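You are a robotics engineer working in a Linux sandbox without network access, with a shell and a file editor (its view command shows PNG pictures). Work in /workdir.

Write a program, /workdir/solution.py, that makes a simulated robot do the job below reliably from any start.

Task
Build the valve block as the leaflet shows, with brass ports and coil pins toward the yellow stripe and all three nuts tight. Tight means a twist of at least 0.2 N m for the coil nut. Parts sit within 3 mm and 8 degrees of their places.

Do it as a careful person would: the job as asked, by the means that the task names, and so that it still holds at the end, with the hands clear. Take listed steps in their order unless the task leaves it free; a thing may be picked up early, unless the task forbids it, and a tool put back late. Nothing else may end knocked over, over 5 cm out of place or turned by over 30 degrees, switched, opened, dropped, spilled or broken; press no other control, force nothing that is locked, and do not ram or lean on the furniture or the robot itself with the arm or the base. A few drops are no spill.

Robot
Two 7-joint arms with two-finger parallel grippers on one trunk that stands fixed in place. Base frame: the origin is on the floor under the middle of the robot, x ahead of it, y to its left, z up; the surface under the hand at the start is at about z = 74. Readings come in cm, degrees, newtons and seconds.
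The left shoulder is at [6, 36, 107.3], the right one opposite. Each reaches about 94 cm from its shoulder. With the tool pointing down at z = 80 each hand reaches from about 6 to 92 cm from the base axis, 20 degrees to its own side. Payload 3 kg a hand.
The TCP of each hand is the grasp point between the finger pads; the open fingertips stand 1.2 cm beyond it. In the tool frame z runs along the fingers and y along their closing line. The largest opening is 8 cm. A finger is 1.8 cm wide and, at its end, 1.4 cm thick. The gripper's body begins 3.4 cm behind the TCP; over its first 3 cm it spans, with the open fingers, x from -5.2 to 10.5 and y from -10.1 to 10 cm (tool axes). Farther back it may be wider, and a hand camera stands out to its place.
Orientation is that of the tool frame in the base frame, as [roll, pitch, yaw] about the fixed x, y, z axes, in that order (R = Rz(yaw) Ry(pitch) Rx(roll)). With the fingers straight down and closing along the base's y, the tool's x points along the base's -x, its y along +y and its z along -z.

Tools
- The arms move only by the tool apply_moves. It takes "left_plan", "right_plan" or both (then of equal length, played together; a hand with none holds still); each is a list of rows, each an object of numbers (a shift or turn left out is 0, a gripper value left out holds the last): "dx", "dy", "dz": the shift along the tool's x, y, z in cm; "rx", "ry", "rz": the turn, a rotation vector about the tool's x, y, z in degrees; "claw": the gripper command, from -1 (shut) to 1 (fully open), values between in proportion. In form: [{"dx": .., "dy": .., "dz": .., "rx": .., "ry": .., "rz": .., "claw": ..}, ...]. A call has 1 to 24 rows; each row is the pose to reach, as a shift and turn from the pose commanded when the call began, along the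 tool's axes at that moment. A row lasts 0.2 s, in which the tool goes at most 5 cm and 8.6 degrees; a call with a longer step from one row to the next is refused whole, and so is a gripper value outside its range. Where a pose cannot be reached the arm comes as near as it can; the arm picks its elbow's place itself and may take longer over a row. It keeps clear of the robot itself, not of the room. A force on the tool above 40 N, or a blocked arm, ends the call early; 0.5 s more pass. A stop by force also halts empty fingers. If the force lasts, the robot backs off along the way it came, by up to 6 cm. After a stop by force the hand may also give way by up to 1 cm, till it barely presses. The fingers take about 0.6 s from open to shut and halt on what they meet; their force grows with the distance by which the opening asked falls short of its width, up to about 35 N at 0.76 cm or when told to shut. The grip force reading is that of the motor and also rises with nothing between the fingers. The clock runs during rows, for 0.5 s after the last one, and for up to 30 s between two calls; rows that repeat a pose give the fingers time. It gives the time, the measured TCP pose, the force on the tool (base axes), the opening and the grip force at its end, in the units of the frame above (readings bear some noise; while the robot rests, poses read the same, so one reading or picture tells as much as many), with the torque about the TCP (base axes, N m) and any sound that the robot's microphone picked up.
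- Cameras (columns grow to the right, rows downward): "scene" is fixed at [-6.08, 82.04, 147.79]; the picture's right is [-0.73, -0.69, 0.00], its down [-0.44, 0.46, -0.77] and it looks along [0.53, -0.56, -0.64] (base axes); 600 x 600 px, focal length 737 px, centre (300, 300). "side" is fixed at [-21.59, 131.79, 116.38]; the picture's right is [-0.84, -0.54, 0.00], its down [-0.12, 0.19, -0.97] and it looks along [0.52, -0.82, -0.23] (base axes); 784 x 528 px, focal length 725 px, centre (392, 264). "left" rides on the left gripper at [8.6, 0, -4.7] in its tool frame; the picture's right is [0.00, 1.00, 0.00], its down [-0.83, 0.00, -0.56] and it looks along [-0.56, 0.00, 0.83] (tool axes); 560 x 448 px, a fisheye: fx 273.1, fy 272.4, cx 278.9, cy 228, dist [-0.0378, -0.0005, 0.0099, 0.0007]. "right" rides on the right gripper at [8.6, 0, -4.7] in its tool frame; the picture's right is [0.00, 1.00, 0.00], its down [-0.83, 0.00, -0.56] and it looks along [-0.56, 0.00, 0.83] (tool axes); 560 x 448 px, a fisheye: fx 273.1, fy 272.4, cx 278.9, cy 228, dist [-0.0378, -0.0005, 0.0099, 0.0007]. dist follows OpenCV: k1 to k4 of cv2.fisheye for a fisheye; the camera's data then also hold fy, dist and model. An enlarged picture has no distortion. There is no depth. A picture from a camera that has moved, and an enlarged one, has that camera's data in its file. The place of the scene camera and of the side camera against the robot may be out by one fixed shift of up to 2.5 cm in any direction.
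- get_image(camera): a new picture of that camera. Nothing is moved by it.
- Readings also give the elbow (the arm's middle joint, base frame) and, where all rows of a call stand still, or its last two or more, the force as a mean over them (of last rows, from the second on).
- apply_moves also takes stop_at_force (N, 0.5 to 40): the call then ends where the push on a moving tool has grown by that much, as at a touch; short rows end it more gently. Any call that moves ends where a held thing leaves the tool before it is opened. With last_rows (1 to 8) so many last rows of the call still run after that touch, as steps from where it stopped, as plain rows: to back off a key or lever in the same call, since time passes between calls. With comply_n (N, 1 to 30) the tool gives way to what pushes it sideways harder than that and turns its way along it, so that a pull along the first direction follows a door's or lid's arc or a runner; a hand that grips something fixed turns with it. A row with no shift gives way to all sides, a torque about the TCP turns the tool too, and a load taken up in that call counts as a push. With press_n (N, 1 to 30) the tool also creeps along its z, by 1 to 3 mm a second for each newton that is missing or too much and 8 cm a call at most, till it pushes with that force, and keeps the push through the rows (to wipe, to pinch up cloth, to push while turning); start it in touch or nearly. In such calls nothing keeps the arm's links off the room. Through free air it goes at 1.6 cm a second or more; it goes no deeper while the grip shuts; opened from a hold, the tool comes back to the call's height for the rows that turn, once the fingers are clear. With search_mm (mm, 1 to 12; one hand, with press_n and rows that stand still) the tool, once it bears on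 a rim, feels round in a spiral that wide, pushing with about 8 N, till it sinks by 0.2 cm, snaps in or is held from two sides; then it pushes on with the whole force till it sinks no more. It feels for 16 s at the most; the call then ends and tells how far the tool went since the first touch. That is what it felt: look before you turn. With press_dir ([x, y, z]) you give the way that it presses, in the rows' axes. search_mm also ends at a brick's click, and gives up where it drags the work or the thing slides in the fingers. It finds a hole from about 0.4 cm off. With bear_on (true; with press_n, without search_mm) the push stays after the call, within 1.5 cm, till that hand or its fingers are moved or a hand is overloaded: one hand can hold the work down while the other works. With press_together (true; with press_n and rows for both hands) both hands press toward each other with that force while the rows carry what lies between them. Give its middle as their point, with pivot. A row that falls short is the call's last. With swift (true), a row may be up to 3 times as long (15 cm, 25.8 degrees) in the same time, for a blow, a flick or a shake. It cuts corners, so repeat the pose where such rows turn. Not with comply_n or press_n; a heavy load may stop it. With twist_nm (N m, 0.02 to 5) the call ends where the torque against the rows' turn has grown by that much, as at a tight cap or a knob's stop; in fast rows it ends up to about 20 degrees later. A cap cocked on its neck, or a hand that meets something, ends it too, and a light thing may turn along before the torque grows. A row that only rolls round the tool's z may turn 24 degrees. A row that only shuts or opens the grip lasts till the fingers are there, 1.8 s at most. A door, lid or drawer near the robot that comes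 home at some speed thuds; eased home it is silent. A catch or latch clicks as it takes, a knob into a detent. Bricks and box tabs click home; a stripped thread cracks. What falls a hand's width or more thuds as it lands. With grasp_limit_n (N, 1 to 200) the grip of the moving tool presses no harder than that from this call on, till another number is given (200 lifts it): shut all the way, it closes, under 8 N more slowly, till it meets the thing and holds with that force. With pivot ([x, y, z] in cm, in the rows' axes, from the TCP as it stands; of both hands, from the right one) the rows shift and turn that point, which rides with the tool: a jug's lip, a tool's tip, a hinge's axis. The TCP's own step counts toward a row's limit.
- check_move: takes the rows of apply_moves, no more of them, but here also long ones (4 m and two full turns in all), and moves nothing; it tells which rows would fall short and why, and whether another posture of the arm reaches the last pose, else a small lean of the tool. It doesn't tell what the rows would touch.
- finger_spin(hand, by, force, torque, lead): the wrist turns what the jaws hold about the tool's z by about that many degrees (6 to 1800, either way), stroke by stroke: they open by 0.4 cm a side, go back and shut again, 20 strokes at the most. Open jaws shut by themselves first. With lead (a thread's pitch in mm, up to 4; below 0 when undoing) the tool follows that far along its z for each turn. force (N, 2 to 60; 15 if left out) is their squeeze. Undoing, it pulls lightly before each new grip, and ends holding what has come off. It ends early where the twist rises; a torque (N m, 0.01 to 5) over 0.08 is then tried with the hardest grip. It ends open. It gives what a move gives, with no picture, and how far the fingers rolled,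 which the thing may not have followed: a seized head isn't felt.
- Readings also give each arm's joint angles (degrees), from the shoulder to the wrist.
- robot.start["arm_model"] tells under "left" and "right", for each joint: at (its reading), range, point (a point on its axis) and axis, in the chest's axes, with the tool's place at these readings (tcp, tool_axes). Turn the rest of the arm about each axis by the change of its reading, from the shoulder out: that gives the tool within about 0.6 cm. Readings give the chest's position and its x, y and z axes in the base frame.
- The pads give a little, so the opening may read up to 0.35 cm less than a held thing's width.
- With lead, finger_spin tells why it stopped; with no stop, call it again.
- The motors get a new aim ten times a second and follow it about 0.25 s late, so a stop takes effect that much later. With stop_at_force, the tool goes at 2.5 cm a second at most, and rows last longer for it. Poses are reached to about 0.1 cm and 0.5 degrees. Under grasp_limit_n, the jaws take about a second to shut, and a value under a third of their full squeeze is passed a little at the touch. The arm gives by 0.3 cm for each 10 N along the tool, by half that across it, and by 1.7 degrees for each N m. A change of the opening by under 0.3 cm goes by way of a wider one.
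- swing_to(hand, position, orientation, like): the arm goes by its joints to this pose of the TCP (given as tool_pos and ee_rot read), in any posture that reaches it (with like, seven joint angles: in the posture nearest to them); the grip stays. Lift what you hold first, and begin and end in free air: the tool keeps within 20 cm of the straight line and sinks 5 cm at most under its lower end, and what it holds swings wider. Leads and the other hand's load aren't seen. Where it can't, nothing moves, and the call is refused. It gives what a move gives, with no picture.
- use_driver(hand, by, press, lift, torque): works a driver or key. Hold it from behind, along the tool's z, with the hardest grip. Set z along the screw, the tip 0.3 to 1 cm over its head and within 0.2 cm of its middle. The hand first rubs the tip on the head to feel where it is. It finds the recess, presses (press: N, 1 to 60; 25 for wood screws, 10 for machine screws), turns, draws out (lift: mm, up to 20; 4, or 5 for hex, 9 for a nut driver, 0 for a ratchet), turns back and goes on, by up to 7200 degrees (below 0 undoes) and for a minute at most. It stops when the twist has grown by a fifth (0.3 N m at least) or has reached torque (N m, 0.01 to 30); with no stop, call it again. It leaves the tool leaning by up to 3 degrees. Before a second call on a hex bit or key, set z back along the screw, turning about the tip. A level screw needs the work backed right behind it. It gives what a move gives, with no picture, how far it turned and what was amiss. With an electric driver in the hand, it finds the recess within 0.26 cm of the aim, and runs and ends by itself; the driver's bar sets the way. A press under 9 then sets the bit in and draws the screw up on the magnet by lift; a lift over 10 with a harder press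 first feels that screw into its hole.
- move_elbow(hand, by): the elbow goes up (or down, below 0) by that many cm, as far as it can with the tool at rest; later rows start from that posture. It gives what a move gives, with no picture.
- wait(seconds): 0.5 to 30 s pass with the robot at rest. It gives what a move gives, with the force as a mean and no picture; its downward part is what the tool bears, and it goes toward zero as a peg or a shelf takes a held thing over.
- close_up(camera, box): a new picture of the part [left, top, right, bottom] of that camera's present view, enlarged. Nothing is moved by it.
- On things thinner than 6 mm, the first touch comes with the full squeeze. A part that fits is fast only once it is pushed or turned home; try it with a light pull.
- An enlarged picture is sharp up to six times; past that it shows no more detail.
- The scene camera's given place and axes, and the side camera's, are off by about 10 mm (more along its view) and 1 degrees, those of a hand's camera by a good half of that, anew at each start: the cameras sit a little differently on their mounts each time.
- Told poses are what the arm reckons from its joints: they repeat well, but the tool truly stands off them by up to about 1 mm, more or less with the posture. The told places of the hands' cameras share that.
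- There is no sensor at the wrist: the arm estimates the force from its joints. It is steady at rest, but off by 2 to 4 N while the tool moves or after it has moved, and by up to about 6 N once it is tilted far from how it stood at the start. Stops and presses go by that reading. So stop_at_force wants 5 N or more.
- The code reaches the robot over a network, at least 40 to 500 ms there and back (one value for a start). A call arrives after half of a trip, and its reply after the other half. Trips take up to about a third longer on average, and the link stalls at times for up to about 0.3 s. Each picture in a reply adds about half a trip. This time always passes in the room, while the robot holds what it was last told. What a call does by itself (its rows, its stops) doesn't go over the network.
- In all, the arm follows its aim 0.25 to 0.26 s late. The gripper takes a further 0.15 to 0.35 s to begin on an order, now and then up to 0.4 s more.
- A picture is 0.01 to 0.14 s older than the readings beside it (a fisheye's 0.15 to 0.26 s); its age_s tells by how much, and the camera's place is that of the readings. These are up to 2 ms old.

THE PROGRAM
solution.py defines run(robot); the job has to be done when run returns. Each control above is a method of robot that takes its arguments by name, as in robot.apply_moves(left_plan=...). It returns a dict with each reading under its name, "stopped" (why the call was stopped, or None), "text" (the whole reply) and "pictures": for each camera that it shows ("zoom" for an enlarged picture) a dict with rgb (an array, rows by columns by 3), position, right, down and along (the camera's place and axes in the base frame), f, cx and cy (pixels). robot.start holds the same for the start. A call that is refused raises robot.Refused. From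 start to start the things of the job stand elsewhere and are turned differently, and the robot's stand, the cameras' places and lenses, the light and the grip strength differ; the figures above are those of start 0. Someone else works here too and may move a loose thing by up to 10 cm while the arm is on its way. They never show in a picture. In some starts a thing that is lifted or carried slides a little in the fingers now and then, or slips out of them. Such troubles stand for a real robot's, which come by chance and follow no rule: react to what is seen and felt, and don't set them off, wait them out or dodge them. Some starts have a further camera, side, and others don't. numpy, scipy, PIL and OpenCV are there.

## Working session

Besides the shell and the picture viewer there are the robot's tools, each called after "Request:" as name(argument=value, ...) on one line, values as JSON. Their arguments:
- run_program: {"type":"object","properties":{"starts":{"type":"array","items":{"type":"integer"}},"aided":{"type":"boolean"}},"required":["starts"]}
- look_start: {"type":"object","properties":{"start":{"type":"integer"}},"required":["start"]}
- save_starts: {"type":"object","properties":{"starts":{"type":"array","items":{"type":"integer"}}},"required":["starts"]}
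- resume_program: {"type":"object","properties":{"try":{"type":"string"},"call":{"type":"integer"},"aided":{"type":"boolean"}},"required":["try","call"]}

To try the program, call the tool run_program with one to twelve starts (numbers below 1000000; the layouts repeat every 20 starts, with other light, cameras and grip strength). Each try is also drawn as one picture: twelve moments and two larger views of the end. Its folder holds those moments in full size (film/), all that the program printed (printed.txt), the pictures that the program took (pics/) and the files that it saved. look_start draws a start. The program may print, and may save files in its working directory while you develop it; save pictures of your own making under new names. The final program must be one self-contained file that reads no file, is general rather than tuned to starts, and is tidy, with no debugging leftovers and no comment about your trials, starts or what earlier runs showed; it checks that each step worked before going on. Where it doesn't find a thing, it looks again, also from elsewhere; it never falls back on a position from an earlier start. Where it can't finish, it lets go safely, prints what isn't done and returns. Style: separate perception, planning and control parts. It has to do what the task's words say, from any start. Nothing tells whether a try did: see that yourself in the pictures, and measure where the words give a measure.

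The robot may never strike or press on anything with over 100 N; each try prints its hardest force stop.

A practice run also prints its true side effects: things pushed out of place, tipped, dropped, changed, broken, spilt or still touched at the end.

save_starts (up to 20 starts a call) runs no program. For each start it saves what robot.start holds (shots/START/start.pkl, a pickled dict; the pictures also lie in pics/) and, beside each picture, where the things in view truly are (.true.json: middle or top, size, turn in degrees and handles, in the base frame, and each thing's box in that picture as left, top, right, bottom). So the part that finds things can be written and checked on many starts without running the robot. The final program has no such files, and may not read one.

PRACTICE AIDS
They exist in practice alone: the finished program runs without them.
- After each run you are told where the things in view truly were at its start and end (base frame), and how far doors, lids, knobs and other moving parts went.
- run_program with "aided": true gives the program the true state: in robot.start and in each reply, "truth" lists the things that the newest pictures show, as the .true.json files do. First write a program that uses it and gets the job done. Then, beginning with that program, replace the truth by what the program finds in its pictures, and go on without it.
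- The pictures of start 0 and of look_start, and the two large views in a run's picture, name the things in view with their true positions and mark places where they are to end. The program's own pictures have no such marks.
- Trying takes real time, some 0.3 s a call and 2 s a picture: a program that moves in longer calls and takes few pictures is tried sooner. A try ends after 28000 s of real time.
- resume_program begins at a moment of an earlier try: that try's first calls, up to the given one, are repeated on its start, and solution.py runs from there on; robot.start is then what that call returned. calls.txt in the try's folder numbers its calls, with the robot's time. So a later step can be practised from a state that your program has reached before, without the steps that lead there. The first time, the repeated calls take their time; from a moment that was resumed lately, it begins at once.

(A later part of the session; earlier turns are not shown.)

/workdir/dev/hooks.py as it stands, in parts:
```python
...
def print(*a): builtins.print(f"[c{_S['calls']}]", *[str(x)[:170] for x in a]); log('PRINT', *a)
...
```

View /tmp/m.png

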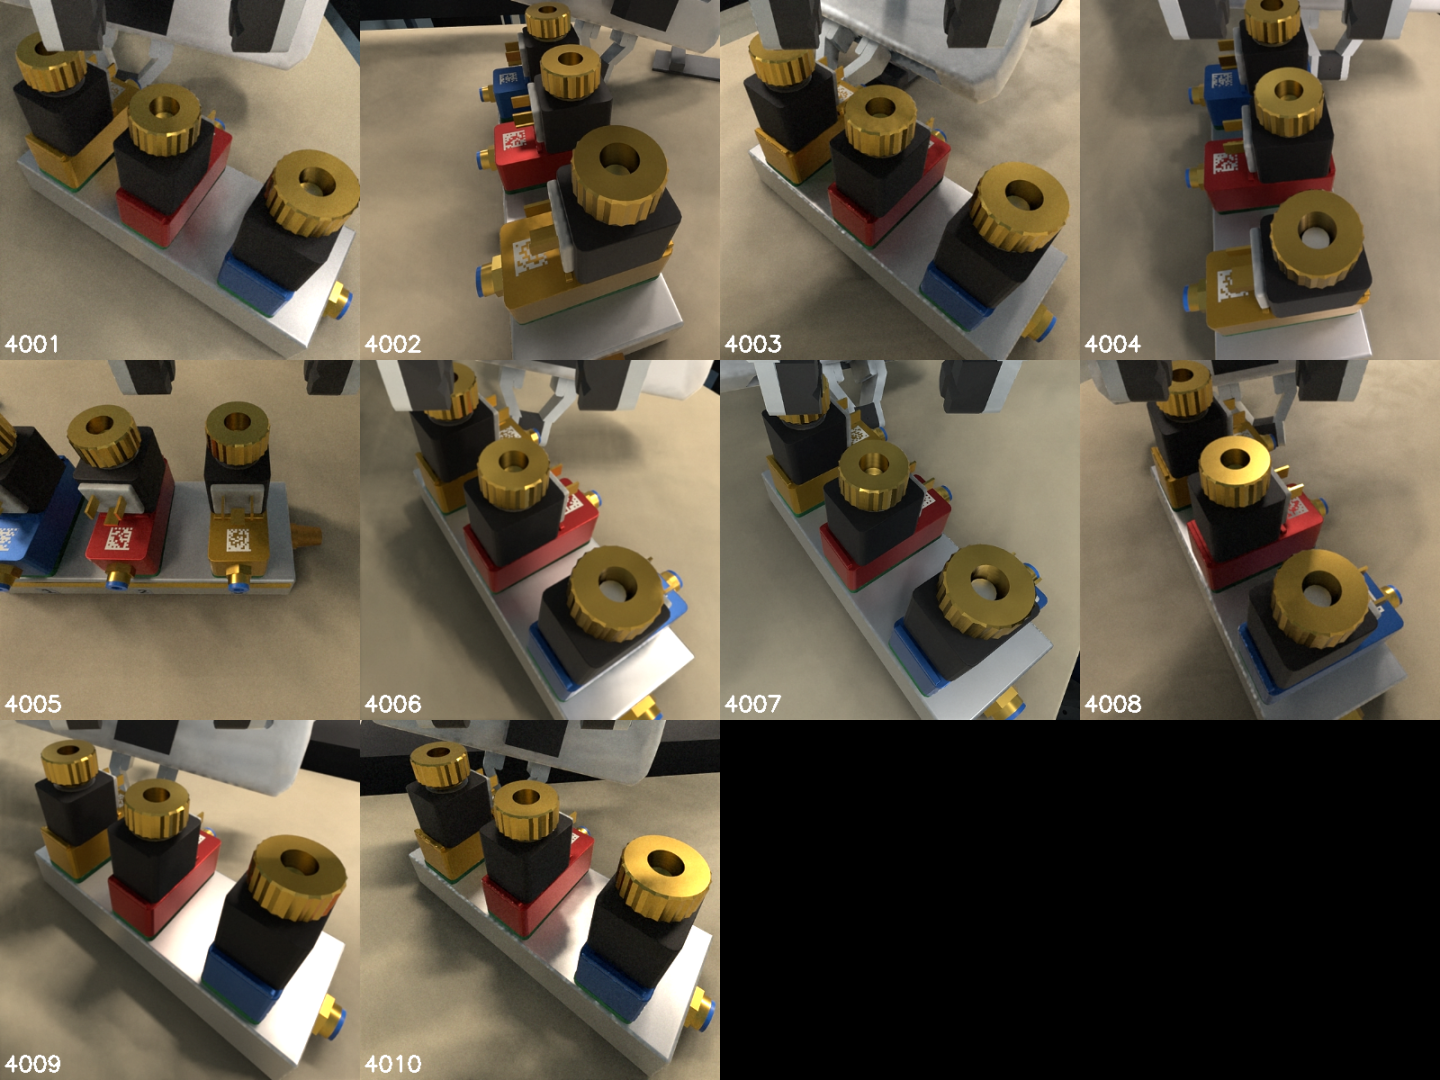

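View /workdir/runs/053_start4003/film.png

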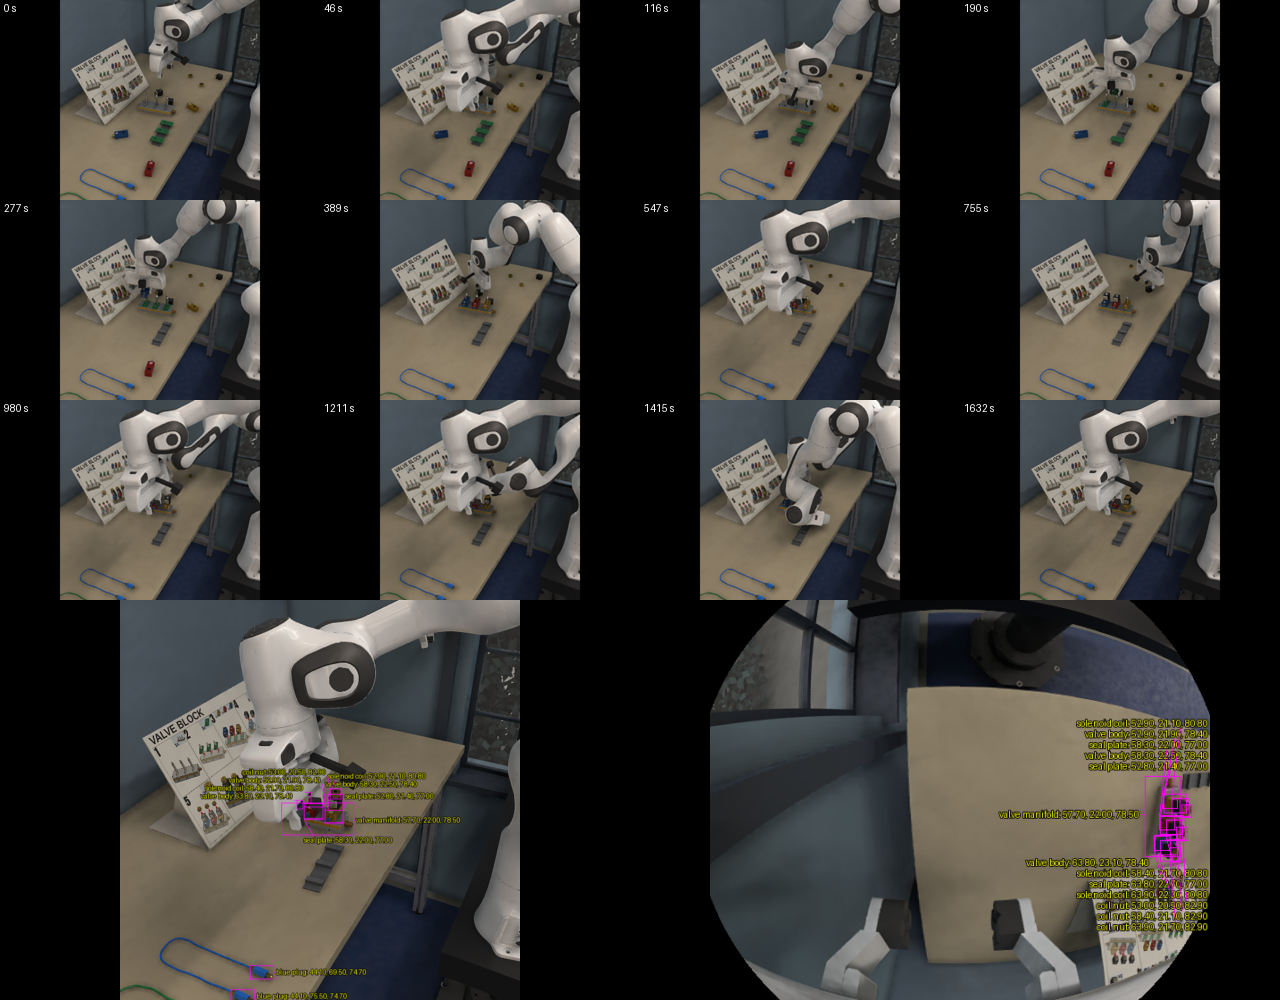

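Request:
run_program(starts=[4011,4012,4013,4014,4015,4016,4017,4018,4019,4020])

```text
start 4011: the program ran to its end; ended at 1867 s after 841 calls; force stops 0; side effects: none; picture: runs/054_start4011/film.png
truly, at the start (base frame, cm): valve manifold middle [47.8, 1.1, 78.5], turned -96.0 degrees; seal plate middle [44.8, 41.9, 75.6], turned -91.0 degrees; valve body middle [51.9, 32.3, 75.2], turned -16.0 degrees; solenoid coil middle [30.2, 8.1, 75.4], turned 136.0 degrees; seal plate middle [44.7, 35.7, 75.6], turned -91.0 degrees; valve body middle [45.6, 51.1, 75.2], turned 93.0 degrees; solenoid coil middle [57.2, 8.3, 75.4], turned -50.0 degrees; seal plate middle [44.6, 29.5, 75.6], turned -91.0 degrees; valve body middle [59.9, 38.0, 75.2], turned -22.0 degrees; solenoid coil middle [38.1, -6.0, 75.4], turned -122.0 degrees; coil nut middle [38.7, 5.4, 74.7], turned -58.0 degrees; coil nut middle [39.7, -18.9, 74.7], turned 165.0 degrees; coil nut middle [63.3, -17.5, 74.7], turned -73.0 degrees; leaflet middle [78.2, 23.1, 87.3], turned -80.0 degrees; seal rest middle [44.7, 35.7, 74.7], turned -91.0 degrees
truly, at the end (base frame, cm): valve manifold middle [47.9, 1.1, 78.5], turned -96.0 degrees; seal plate middle [47.4, -3.8, 77.0], turned -96.0 degrees; valve body middle [48.1, 7.2, 78.4], turned -95.0 degrees; solenoid coil middle [48.9, 7.1, 80.8], turned -95.0 degrees; seal plate middle [48.5, 7.2, 77.0], turned -97.0 degrees; valve body middle [47.5, 1.8, 78.4], turned -96.0 degrees; solenoid coil middle [67.2, 17.4, 75.4], turned -38.0 degrees; seal plate middle [48.0, 1.8, 77.0], turned -96.0 degrees; valve body middle [47.0, -3.7, 78.4], turned -96.0 degrees; solenoid coil middle [32.4, -2.8, 75.4], turned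 -177.0 degrees; coil nut middle [38.7, 5.4, 74.7], turned -58.0 degrees; coil nut middle [39.7, -18.9, 74.7], turned 165.0 degrees; coil nut middle [63.3, -17.5, 74.7], turned -73.0 degrees; blue plug middle [34.0, 64.5, 74.7], turned -90.0 degrees; blue plug middle [34.0, 70.5, 74.7], turned -90.0 degrees; blue air hose middle [46.0, 67.5, 74.3]
Station 3: the left arm stopped: stopped in row 11 (left hand): the held thing left the tool; the commanded pose is now the measured one.
Station 2: the left arm stopped: stopped in row 1 (left hand): the held thing left the tool; the commanded pose is now the measured one.
Station 2: the coil is not where it was.
Station 2: the right arm stopped: stopped in row 11 (right hand): the held thing left the tool; the commanded pose is now the measured one.
Station 2: no good grip on a coil was found.
Station 2: no good grip on a coil was found.
Station 2: no good grip on a coil was found.
Station 2: no good grip on a coil was found.
Station 2: no good grip on a coil was found.
Giving up: the coil could not be fitted on station 2.
Not done: station 1 lacks its nut.
Not done: station 2 lacks its coil, nut.
Not done: station 3 lacks its coil, nut.

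start 4012: the program ran to its end; ended at 1345 s after 564 calls; force stops 0; side effects: none; picture: runs/054_start4012/film.png
truly, at the start (base frame, cm): valve manifold middle [53.7, 0.3, 78.5], turned 26.0 degrees; seal plate middle [47.0, 37.1, 75.6], turned -56.0 degrees; valve body middle [40.3, 19.2, 75.2], turned 90.0 degrees; solenoid coil middle [44.6, -29.9, 75.4], turned 82.0 degrees; seal plate middle [50.4, 31.9, 75.6], turned -56.0 degrees; valve body middle [51.1, 15.6, 75.2], turned 165.0 degrees; solenoid coil middle [63.1, -16.6, 75.4], turned 170.0 degrees; seal plate middle [53.9, 26.8, 75.6], turned -56.0 degrees; valve body middle [33.5, 35.2, 75.2], turned 121.0 degrees; solenoid coil middle [56.7, -11.1, 75.4], turned 171.0 degrees; coil nut middle [36.8, -7.6, 74.7], turned 57.0 degrees; coil nut middle [47.1, -15.9, 74.7], turned -110.0 degrees; coil nut middle [34.3, -37.3, 74.7], turned -120.0 degrees; leaflet middle [83.0, 5.9, 87.3], turned -81.0 degrees; seal rest middle [50.4, 31.9, 74.7], turned -56.0 degrees
truly, at the end (base frame, cm): valve manifold middle [54.0, 0.2, 78.5], turned 22.0 degrees; seal plate middle [53.4, -0.1, 77.0], turned 22.0 degrees; valve body middle [48.5, -2.5, 78.4], turned 21.0 degrees; solenoid coil middle [48.1, -1.8, 80.8], turned 20.0 degrees; seal plate middle [48.3, -2.1, 77.0], turned 21.0 degrees; valve body middle [53.6, -0.5, 78.4], turned 20.0 degrees; solenoid coil middle [53.3, 0.3, 80.8], turned 21.0 degrees; seal plate middle [58.5, 2.0, 77.0], turned 21.0 degrees; valve body middle [58.7, 1.6, 78.4], turned 21.0 degrees; solenoid coil middle [58.3, 2.3, 80.8], turned 20.0 degrees; coil nut middle [53.0, 0.9, 82.9], turned 28.0 degrees; coil nut middle [47.9, -1.2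, 82.9], turned -127.0 degrees; coil nut middle [58.1, 2.9, 82.9], turned -108.0 degrees; blue plug middle [39.0, 59.5, 74.7], turned -90.0 degrees; blue plug middle [39.0, 65.5, 74.7], turned -90.0 degrees; green plug middle [39.0, 71.5, 74.7], turned -90.0 degrees

start 4013: the program ran to its end; ended at 1288 s after 613 calls; force stops 0; side effects: none; picture: runs/054_start4013/film.png
truly, at the start (base frame, cm): valve manifold middle [62.0, 8.5, 78.5], turned 93.0 degrees; seal plate middle [53.5, 47.7, 75.6], turned -85.0 degrees; valve body middle [69.2, 24.5, 75.2], turned -59.0 degrees; solenoid coil middle [77.8, 2.5, 75.4], turned -111.0 degrees; seal plate middle [54.1, 41.6, 75.6], turned -85.0 degrees; valve body middle [77.8, 35.8, 75.2], turned -109.0 degrees; solenoid coil middle [56.2, -21.6, 75.4], turned -16.0 degrees; seal plate middle [54.7, 35.4, 75.6], turned -85.0 degrees; valve body middle [79.3, 12.9, 75.2], turned 85.0 degrees; solenoid coil middle [50.1, 6.5, 75.4], turned -2.0 degrees; coil nut middle [68.5, 33.0, 74.7], turned -145.0 degrees; coil nut middle [78.8, -15.3, 74.7], turned 18.0 degrees; coil nut middle [71.3, -1.9, 74.7], turned 171.0 degrees; seal rest middle [54.1, 41.6, 74.7], turned -85.0 degrees
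truly, at the end (base frame, cm): valve manifold middle [61.6, 8.3, 78.5], turned 89.0 degrees; seal plate middle [61.7, 13.2, 77.0], turned 89.0 degrees; valve body middle [61.9, 2.2, 78.4], turned 89.0 degrees; solenoid coil middle [61.2, 7.7, 80.8], turned 88.0 degrees; seal plate middle [61.6, 7.7, 77.0], turned 89.0 degrees; valve body middle [62.0, 7.7, 78.4], turned 89.0 degrees; solenoid coil middle [61.1, 2.2, 80.8], turned 89.0 degrees; seal plate middle [61.5, 2.2, 77.0], turned 90.0 degrees; valve body middle [62.1, 13.2, 78.4], turned 88.0 degrees; solenoid coil middle [61.4, 13.2, 80.8], turned 88.0 degrees; coil nut middle [60.5, 2.2, 82.9], turned -96.0 degrees; coil nut middle [60.6, 7.7, 82.9], turned 58.0 degrees; coil nut middle [60.7, 13.2, 82.9], turned -149.0 degrees; blue plug middle [54.1, 69.5, 74.7], turned -90.0 degrees; blue plug middle [54.1, 75.5, 74.7], turned -90.0 degrees; green plug middle [54.1, 81.5, 74.7], turned -90.0 degrees
Station 1: the blue body is not where it was.

start 4014: the program ran to its end; ended at 1540 s after 669 calls; force stops 0; side effects: none; picture: runs/054_start4014/film.png
truly, at the start (base frame, cm): valve manifold middle [55.3, 20.2, 78.5], turned 166.0 degrees; seal plate middle [43.7, 44.4, 75.6], turned -108.0 degrees; valve body middle [56.3, 55.5, 75.2], turned 79.0 degrees; solenoid coil middle [63.2, -31.5, 75.4], turned -24.0 degrees; seal plate middle [41.8, 38.5, 75.6], turned -108.0 degrees; valve body middle [62.2, 39.7, 75.2], turned -20.0 degrees; solenoid coil middle [72.9, 2.6, 75.4], turned 21.0 degrees; seal plate middle [39.8, 32.6, 75.6], turned -108.0 degrees; valve body middle [40.1, 22.1, 75.2], turned -155.0 degrees; solenoid coil middle [58.8, 3.4, 75.4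], turned 23.0 degrees; coil nut middle [42.4, 5.7, 74.7], turned 35.0 degrees; coil nut middle [47.0, -28.2, 74.7], turned 45.0 degrees; coil nut middle [45.9, -19.1, 74.7], turned 22.0 degrees; seal rest middle [41.8, 38.5, 74.7], turned -108.0 degrees; leaflet middle [88.7, 4.6, 87.3], turned -90.0 degrees
truly, at the end (base frame, cm): valve manifold middle [55.3, 20.1, 78.5], turned 163.0 degrees; seal plate middle [55.9, 19.9, 77.0], turned 163.0 degrees; valve body middle [61.3, 18.8, 78.4], turned 164.0 degrees; solenoid coil middle [61.1, 18.0, 80.8], turned 164.0 degrees; seal plate middle [61.1, 18.4, 77.0], turned 164.0 degrees; valve body middle [56.0, 20.3, 78.4], turned 163.0 degrees; solenoid coil middle [50.5, 21.1, 80.8], turned 163.0 degrees; seal plate middle [50.7, 21.5, 77.0], turned 164.0 degrees; valve body middle [50.8, 21.9, 78.4], turned 163.0 degrees; solenoid coil middle [55.8, 19.6, 80.8], turned 162.0 degrees; coil nut middle [50.3, 20.6, 82.9], turned 155.0 degrees; coil nut middle [60.9, 17.4, 82.9], turned 162.0 degrees; coil nut middle [55.6, 19.0, 82.9], turned 130.0 degrees; blue plug middle [44.1, 69.5, 74.7], turned -90.0 degrees; blue plug middle [44.1, 75.5, 74.7], turned -90.0 degrees; green plug middle [44.1, 81.5, 74.7], turned -90.0 degrees
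Station 3: the seal plate caught on its way down the post.

start 4015: the program ran to its end; ended at 1262 s after 599 calls; force stops 0; side effects: none; picture: runs/054_start4015/film.png
truly, at the start (base frame, cm): valve manifold middle [50.1, 12.7, 78.5], turned 147.0 degrees; seal plate middle [37.7, 43.7, 75.6], turned -100.0 degrees; valve body middle [31.2, 56.9, 75.2], turned -28.0 degrees; solenoid coil middle [61.6, -24.3, 75.4], turned -171.0 degrees; seal plate middle [36.6, 37.6, 75.6], turned -100.0 degrees; valve body middle [52.2, 52.7, 75.2], turned 60.0 degrees; solenoid coil middle [36.6, -5.4, 75.4], turned 73.0 degrees; seal plate middle [35.5, 31.5, 75.6], turned -100.0 degrees; valve body middle [54.6, 42.2, 75.2], turned 88.0 degrees; solenoid coil middle [57.7, -14.6, 75.4], turned -48.0 degrees; coil nut middle [37.0, -13.3, 74.7], turned 53.0 degrees; coil nut middle [35.2, 13.4, 74.7], turned -170.0 degrees; coil nut middle [60.6, -3.3, 74.7], turned 89.0 degrees; leaflet middle [76.3, 14.1, 87.3], turned -85.0 degrees; seal rest middle [36.6, 37.6, 74.7], turned -100.0 degrees
truly, at the end (base frame, cm): valve manifold middle [50.5, 12.7, 78.5], turned 146.0 degrees; seal plate middle [46.5, 15.5, 77.0], turned 145.0 degrees; valve body middle [55.8, 9.7, 78.4], turned 145.0 degrees; solenoid coil middle [55.3, 9.0, 80.8], turned 145.0 degrees; seal plate middle [51.0, 12.4, 77.0], turned 145.0 degrees; valve body middle [51.2, 12.7, 78.4], turned 145.0 degrees; solenoid coil middle [46.2, 15.1, 80.8], turned 145.0 degrees; seal plate middle [55.5, 9.4, 77.0], turned 145.0 degrees; valve body middle [46.7, 15.8, 78.4], turned 146.0 degrees; solenoid coil middle [50.8, 12.1, 80.8], turned 147.0 degrees; coil nut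 middle [55.0, 8.5, 82.9], turned 150.0 degrees; coil nut middle [50.4, 11.6, 82.9], turned -57.0 degrees; coil nut middle [45.9, 14.7, 82.9], turned -158.0 degrees; blue plug middle [34.0, 69.5, 74.7], turned -90.0 degrees; blue plug middle [34.0, 75.5, 74.7], turned -90.0 degrees; blue air hose middle [46.0, 72.5, 74.3]

start 4016: the program ran to its end; ended at 1778 s after 826 calls; force stops 0; side effects: none; picture: runs/054_start4016/film.png
truly, at the start (base frame, cm): valve manifold middle [45.6, 9.3, 78.5], turned -57.0 degrees; seal plate middle [48.0, 35.8, 75.6], turned -110.0 degrees; valve body middle [39.3, 49.1, 75.2], turned -169.0 degrees; solenoid coil middle [44.5, -8.5, 75.4], turned -29.0 degrees; seal plate middle [46.0, 30.0, 75.6], turned -110.0 degrees; valve body middle [71.3, 31.4, 75.2], turned -19.0 degrees; solenoid coil middle [60.4, 7.1, 75.4], turned -141.0 degrees; seal plate middle [43.9, 24.2, 75.6], turned -110.0 degrees; valve body middle [64.2, 54.7, 75.2], turned 135.0 degrees; solenoid coil middle [57.6, -6.9, 75.4], turned -155.0 degrees; coil nut middle [69.5, -11.8, 74.7], turned -34.0 degrees; coil nut middle [70.8, -2.6, 74.7], turned -64.0 degrees; coil nut middle [70.7, -23.9, 74.7], turned -135.0 degrees; leaflet middle [90.4, 18.0, 87.3], turned -93.0 degrees; seal rest middle [46.0, 30.0, 74.7], turned -110.0 degrees
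truly, at the end (base frame, cm): valve manifold middle [45.3, 9.2, 78.5], turned -59.0 degrees; seal plate middle [42.2, 14.4, 77.0], turned -59.0 degrees; valve body middle [41.9, 14.2, 78.4], turned -60.0 degrees; solenoid coil middle [42.6, 14.6, 80.8], turned -61.0 degrees; seal plate middle [45.1, 9.7, 77.0], turned -60.0 degrees; valve body middle [44.7, 9.5, 78.4], turned -60.0 degrees; solenoid coil middle [45.4, 9.9, 80.8], turned -57.0 degrees; seal plate middle [47.8, 5.0, 77.0], turned -59.0 degrees; valve body middle [47.5, 4.8, 78.4], turned -60.0 degrees; solenoid coil middle [48.2, 5.2, 80.8], turned -59.0 degrees; coil nut middle [48.7, 5.5, 82.9], turned 29.0 degrees; coil nut middle [45.9, 10.2, 82.9], turned -171.0 degrees; coil nut middle [43.1, 14.9, 82.9], turned 124.0 degrees; blue plug middle [44.1, 69.5, 74.7], turned -90.0 degrees; blue plug middle [44.1, 75.5, 74.7], turned -90.0 degrees; green plug middle [44.1, 81.5, 74.7], turned -90.0 degrees
Station 3: the left arm stopped: stopped in row 11 (left hand): the held thing left the tool; the commanded pose is now the measured one.
Station 3: the seal plate missed the tip of its post.
Station 2: the left arm stopped: stopped in row 7 (left hand): the held thing left the tool; the commanded pose is now the measured one.
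Station 2: the right arm stopped: stopped in row 9 (right hand): the held thing left the tool; the commanded pose is now the measured one.
Station 3: the right arm stopped: stopped in row 12 (right hand): the held thing left the tool; the commanded pose is now the measured one.

start 4017: the program ran to its end; ended at 1780 s after 728 calls; force stops 0; side effects: none; picture: runs/054_start4017/film.png
truly, at the start (base frame, cm): valve manifold middle [59.2, 16.1, 78.5], turned -91.0 degrees; seal plate middle [49.0, 49.0, 75.6], turned -86.0 degrees; valve body middle [82.1, 45.5, 75.2], turned -158.0 degrees; solenoid coil middle [46.7, -6.9, 75.4], turned -19.0 degrees; seal plate middle [49.4, 42.8, 75.6], turned -86.0 degrees; valve body middle [67.6, 24.3, 75.2], turned 13.0 degrees; solenoid coil middle [49.8, -15.3, 75.4], turned 5.0 degrees; seal plate middle [49.9, 36.6, 75.6], turned -86.0 degrees; valve body middle [71.1, 7.3, 75.2], turned -33.0 degrees; solenoid coil middle [50.4, 14.9, 75.4], turned 162.0 degrees; coil nut middle [50.6, 24.7, 74.7], turned -86.0 degrees; coil nut middle [43.5, 14.4, 74.7], turned 140.0 degrees; coil nut middle [58.2, -5.4, 74.7], turned 81.0 degrees; leaflet middle [89.8, 15.8, 87.3], turned -84.0 degrees; seal rest middle [49.4, 42.8, 74.7], turned -86.0 degrees
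truly, at the end (base frame, cm): valve manifold middle [59.7, 16.1, 78.5], turned -93.0 degrees; seal plate middle [59.5, 11.2, 77.0], turned -94.0 degrees; valve body middle [59.6, 22.2, 78.4], turned -93.0 degrees; solenoid coil middle [60.5, 22.2, 80.8], turned -94.0 degrees; seal plate middle [59.8, 16.7, 77.0], turned -93.0 degrees; valve body middle [59.4, 16.7, 78.4], turned -94.0 degrees; solenoid coil middle [61.3, 16.6, 80.8], turned 84.0 degrees; seal plate middle [60.0, 22.2, 77.0], turned -93.0 degrees; valve body middle [59.1, 11.2, 78.4], turned -94.0 degrees; solenoid coil middle [59.9, 11.2, 80.8], turned -94.0 degrees; coil nut middle [60.4, 11.1, 82.9], turned 135.0 degrees; coil nut middle [61.0, 22.1, 82.9], turned 0.0 degrees; coil nut middle [60.7, 16.6, 82.9], turned -57.0 degrees; blue plug middle [44.0, 69.5, 74.7], turned -90.0 degrees; blue plug middle [44.0, 75.5, 74.7], turned -90.0 degrees; green plug middle [44.0, 81.5, 74.7], turned -90.0 degrees
Station 2: the red body caught on its way down the post.
Station 1: the coil is not where it was.
Station 3: the left arm stopped: stopped in row 7 (left hand): the held thing left the tool; the commanded pose is now the measured one.

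start 4018: the program ran to its end; ended at 1561 s after 626 calls; force stops 0; side effects: none; picture: runs/054_start4018/film.png
truly, at the start (base frame, cm): valve manifold middle [51.2, 4.3, 78.5], turned 16.0 degrees; seal plate middle [34.6, 41.2, 75.6], turned -68.0 degrees; valve body middle [29.5, 16.0, 75.2], turned -25.0 degrees; solenoid coil middle [47.4, -5.6, 75.4], turned 119.0 degrees; seal plate middle [36.9, 35.4, 75.6], turned -68.0 degrees; valve body middle [49.5, 28.2, 75.2], turned 141.0 degrees; solenoid coil middle [49.3, -22.3, 75.4], turned -64.0 degrees; seal plate middle [39.3, 29.7, 75.6], turned -68.0 degrees; valve body middle [54.6, 42.8, 75.2], turned 172.0 degrees; solenoid coil middle [59.6, -23.9, 75.4], turned 178.0 degrees; coil nut middle [36.6, -18.6, 74.7], turned 164.0 degrees; coil nut middle [30.0, 0.3, 74.7], turned -164.0 degrees; coil nut middle [32.0, -12.3, 74.7], turned -47.0 degrees; leaflet middle [76.1, 14.7, 87.3], turned -95.0 degrees; seal rest middle [36.9, 35.4, 74.7], turned -68.0 degrees
truly, at the end (base frame, cm): valve manifold middle [51.4, 4.1, 78.5], turned 15.0 degrees; seal plate middle [56.1, 5.3, 77.0], turned 15.0 degrees; valve body middle [45.6, 2.1, 78.4], turned 15.0 degrees; solenoid coil middle [55.9, 5.6, 80.8], turned 14.0 degrees; seal plate middle [50.8, 3.9, 77.0], turned 14.0 degrees; valve body middle [50.9, 3.5, 78.4], turned 15.0 degrees; solenoid coil middle [45.4, 2.8, 80.8], turned 15.0 degrees; seal plate middle [45.5, 2.5, 77.0], turned 14.0 degrees; valve body middle [56.2, 4.9, 78.4], turned 15.0 degrees; solenoid coil middle [50.7, 4.2, 80.8], turned 14.0 degrees; coil nut middle [45.2, 3.5, 82.9], turned 135.0 degrees; coil nut middle [55.8, 6.3,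 82.9], turned 167.0 degrees; coil nut middle [50.5, 4.9, 82.9], turned -72.0 degrees; blue plug middle [34.0, 59.5, 74.7], turned -90.0 degrees; blue plug middle [34.0, 65.5, 74.7], turned -90.0 degrees; blue air hose middle [46.0, 62.5, 74.3]
Station 2: the red body is not where it was.

start 4019: the program ran to its end; ended at 1226 s after 551 calls; force stops 0; side effects: none; picture: runs/054_start4019/film.png
truly, at the start (base frame, cm): valve manifold middle [50.0, 20.7, 78.5], turned 31.0 degrees; seal plate middle [44.6, 53.3, 75.6], turned -83.0 degrees; valve body middle [57.6, 38.6, 75.2], turned -154.0 degrees; solenoid coil middle [46.8, -18.3, 75.4], turned 28.0 degrees; seal plate middle [45.4, 47.1, 75.6], turned -83.0 degrees; valve body middle [60.2, 49.3, 75.2], turned -79.0 degrees; solenoid coil middle [49.0, 2.0, 75.4], turned -28.0 degrees; seal plate middle [46.1, 41.0, 75.6], turned -83.0 degrees; valve body middle [63.5, 2.0, 75.2], turned -43.0 degrees; solenoid coil middle [59.5, -14.4, 75.4], turned -105.0 degrees; coil nut middle [35.9, -5.3, 74.7], turned 179.0 degrees; coil nut middle [63.3, -26.0, 74.7], turned -150.0 degrees; coil nut middle [47.9, -11.3, 74.7], turned 32.0 degrees; seal rest middle [45.4, 47.1, 74.7], turned -83.0 degrees; leaflet middle [83.2, 19.9, 87.3], turned -91.0 degrees
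truly, at the end (base frame, cm): valve manifold middle [50.0, 20.4, 78.5], turned 27.0 degrees; seal plate middle [54.3, 22.6, 77.0], turned 27.0 degrees; valve body middle [44.8, 17.3, 78.4], turned 27.0 degrees; solenoid coil middle [44.4, 18.0, 80.8], turned 28.0 degrees; seal plate middle [49.4, 20.2, 77.0], turned 27.0 degrees; valve body middle [49.6, 19.8, 78.4], turned 27.0 degrees; solenoid coil middle [54.1, 23.0, 80.8], turned 26.0 degrees; seal plate middle [44.6, 17.6, 77.0], turned 28.0 degrees; valve body middle [54.5, 22.3, 78.4], turned 27.0 degrees; solenoid coil middle [49.2, 20.5, 80.8], turned 27.0 degrees; coil nut middle [53.9, 23.6, 82.9], turned 170.0 degrees; coil nut middle [44.1, 18.5, 82.9], turned -154.0 degrees; coil nut middle [49.0, 21.0, 82.9], turned 22.0 degrees; blue plug middle [39.0, 69.5, 74.7], turned -90.0 degrees; blue plug middle [39.0, 75.5, 74.7], turned -90.0 degrees; seal rest middle [45.4, 47.1, 74.7], turned -83.0 degrees

start 4020: the program ran to its end; ended at 1614 s after 764 calls; force stops 0; side effects: none; picture: runs/054_start4020/film.png
truly, at the start (base frame, cm): valve manifold middle [46.7, 7.9, 78.5], turned -176.0 degrees; seal plate middle [45.9, 47.8, 75.6], turned -105.0 degrees; valve body middle [54.1, 37.5, 75.2], turned 178.0 degrees; solenoid coil middle [55.1, 21.7, 75.4], turned -62.0 degrees; seal plate middle [44.3, 41.8, 75.6], turned -105.0 degrees; valve body middle [43.5, 62.4, 75.2], turned 20.0 degrees; solenoid coil middle [65.1, -7.8, 75.4], turned -173.0 degrees; seal plate middle [42.7, 35.8, 75.6], turned -105.0 degrees; valve body middle [33.9, 23.6, 75.2], turned 142.0 degrees; solenoid coil middle [37.9, -7.9, 75.4], turned -131.0 degrees; coil nut middle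 [50.7, -11.9, 74.7], turned -179.0 degrees; coil nut middle [60.3, -25.1, 74.7], turned -169.0 degrees; coil nut middle [59.5, -18.7, 74.7], turned -62.0 degrees; leaflet middle [75.5, 18.6, 87.3], turned -86.0 degrees; seal rest middle [44.3, 41.8, 74.7], turned -105.0 degrees
truly, at the end (base frame, cm): valve manifold middle [46.7, 7.6, 78.5], turned -180.0 degrees; seal plate middle [41.8, 7.6, 77.0], turned -180.0 degrees; valve body middle [52.8, 8.0, 78.4], turned 179.0 degrees; solenoid coil middle [52.8, 7.2, 80.8], turned 179.0 degrees; seal plate middle [47.3, 7.6, 77.0], turned 180.0 degrees; valve body middle [47.3, 8.0, 78.4], turned 179.0 degrees; solenoid coil middle [47.3, 7.2, 80.8], turned 179.0 degrees; seal plate middle [52.8, 7.6, 77.0], turned 180.0 degrees; valve body middle [41.8, 8.0, 78.4], turned 180.0 degrees; solenoid coil middle [41.8, 7.2, 80.8], turned 179.0 degrees; coil nut middle [41.8, 6.6, 82.9], turned -53.0 degrees; coil nut middle [52.8, 6.6, 82.9], turned -36.0 degrees; coil nut middle [47.3, 6.6, 82.9], turned 48.0 degrees; blue plug middle [34.0, 69.5, 74.7], turned -90.0 degrees; blue plug middle [34.0, 75.5, 74.7], turned -90.0 degrees; blue air hose middle [46.0, 72.5, 74.3]
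Station 2: the left arm stopped: stopped in row 9 (left hand): the held thing left the tool; the commanded pose is now the measured one.
Station 3: the yellow body caught on its way down the post.
Station 3: the right arm stopped: stopped in row 8 (right hand): the held thing left the tool; the commanded pose is now the measured one.
Station 2: the right arm stopped: stopped in row 12 (right hand): the held thing left the tool; the commanded pose is now the measured one.
```

```bash
cd /workdir/dev; cat > zs.py <<'E'
import sys,glob,json,cv2,numpy as np
run,a,b,out=sys.argv[1],int(sys.argv[2]),int(sys.argv[3]),sys.argv[4]
F=sorted(glob.glob(f'/workdir/runs/{run}/pics/*zoom*.png'),key=lambda f:int(f.split('/')[-1].split('_')[0])); print(len(F))
ims=[]
for f in F[a:b]:
    im=cv2.resize(cv2.imread(f),(200,200),interpolation=cv2.INTER_AREA); im=np.clip(255*(im/255)**.7,0,255).astype('u1'); cv2.putText(im,f.split('/')[-1].split('_')[0],(3,195),0,.6,(255,255,255),2); ims.append(im)
ims+=[0*ims[0]]*(-len(ims)%8); cv2.imwrite(out,np.vstack([np.hstack(ims[i:i+8]) for i in range(0,len(ims),8)]))
E
ls ../runs/054_start4017/pics | head -8; python3 zs.py 054_start4017 42 74 /tmp/a.png; python3 zs.py 054_start4011 48 80 /tmp/b.png; grep -n -B2 -A12 "^COIL" ../src/a_geo.py; sed -n '/^class Kind/,/^def /p' ../src/a_geo.py | head -40
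```

```text
000_left.json
000_left.png
000_right.json
000_right.png
000_scene.json
000_scene.png
000_side.json
000_side.png
92
121
245-BODIES = [Kind(f"{colour} body", "body", colour, [body_solids(colour)], (-1.4, -4.8, 0), (1.4, 2, 2.4), TUMBLES[:3])
246-          for colour in ("blue", "red", "yellow")]
247:COIL = Kind("coil", "coil", "black", [coil_solids()], (-1.4, -2.8, 0), (1.4, 1.6, 2.8), TUMBLES)
248-NUT = Kind("nut", "nut", "yellow", [nut_solids()], (-1.3, -1.3, 0), (1.3, 1.3, 1.5), TUMBLES[:2])
249-MANIFOLD = Kind("manifold", None, "grey", block_model([[], [], []]), (-9.4, -3.2, 0), (10.4, 3.2, POST_TOP))
250-
251-Box = namedtuple("Box", "pose half radius", defaults=(0.0,))
252-
253-
254-def box(low, high, pose=np.eye(4)):
255-    low, high = np.array(low, float), np.array(high, float)
256-    return Box(pose @ shift(*(low + high) / 2), abs(high - low) / 2)
257-
258-
259-def hand_boxes(opening, pose=np.eye(4)):
class Kind:
    """A sort of thing, lying on one of its faces: its main colour, its shape and the box that holds it."""

    def __init__(self, name, layer, colour, model, low, high, tumbles=()):
        self.name, self.layer, self.colour, self.model = name, layer, colour, model
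        self.low, self.high = np.array(low, float), np.array(high, float)
        self.middle = middle_of(model)
        self.upright, self.tumble = self, np.eye(4)
        self.faces = [self] + [self.tumbled(turn(*tumble)) for tumble in tumbles]

    def tumbled(self, rotation):
        """The same sort of thing on another face, with its frame under its middle."""
        pose = rotation @ shift(*-self.middle)
        pose = raised(pose, -moved(pose, self.model[0][0].points)[:, 2].min())
        bounds = moved(pose, corners(self.low, self.high))
        kind = Kind(self.name, self.layer, self.colour, [solids_at(pose, self.model[0])], bounds.min(0), bounds.max(0))
        kind.upright, kind.tumble = self, pose
        return kind

    @property
    def is_round(self):
        return self.layer == "nut" and abs(self.tumble[2, 2]) > 0.5


def middle_of(model):
```

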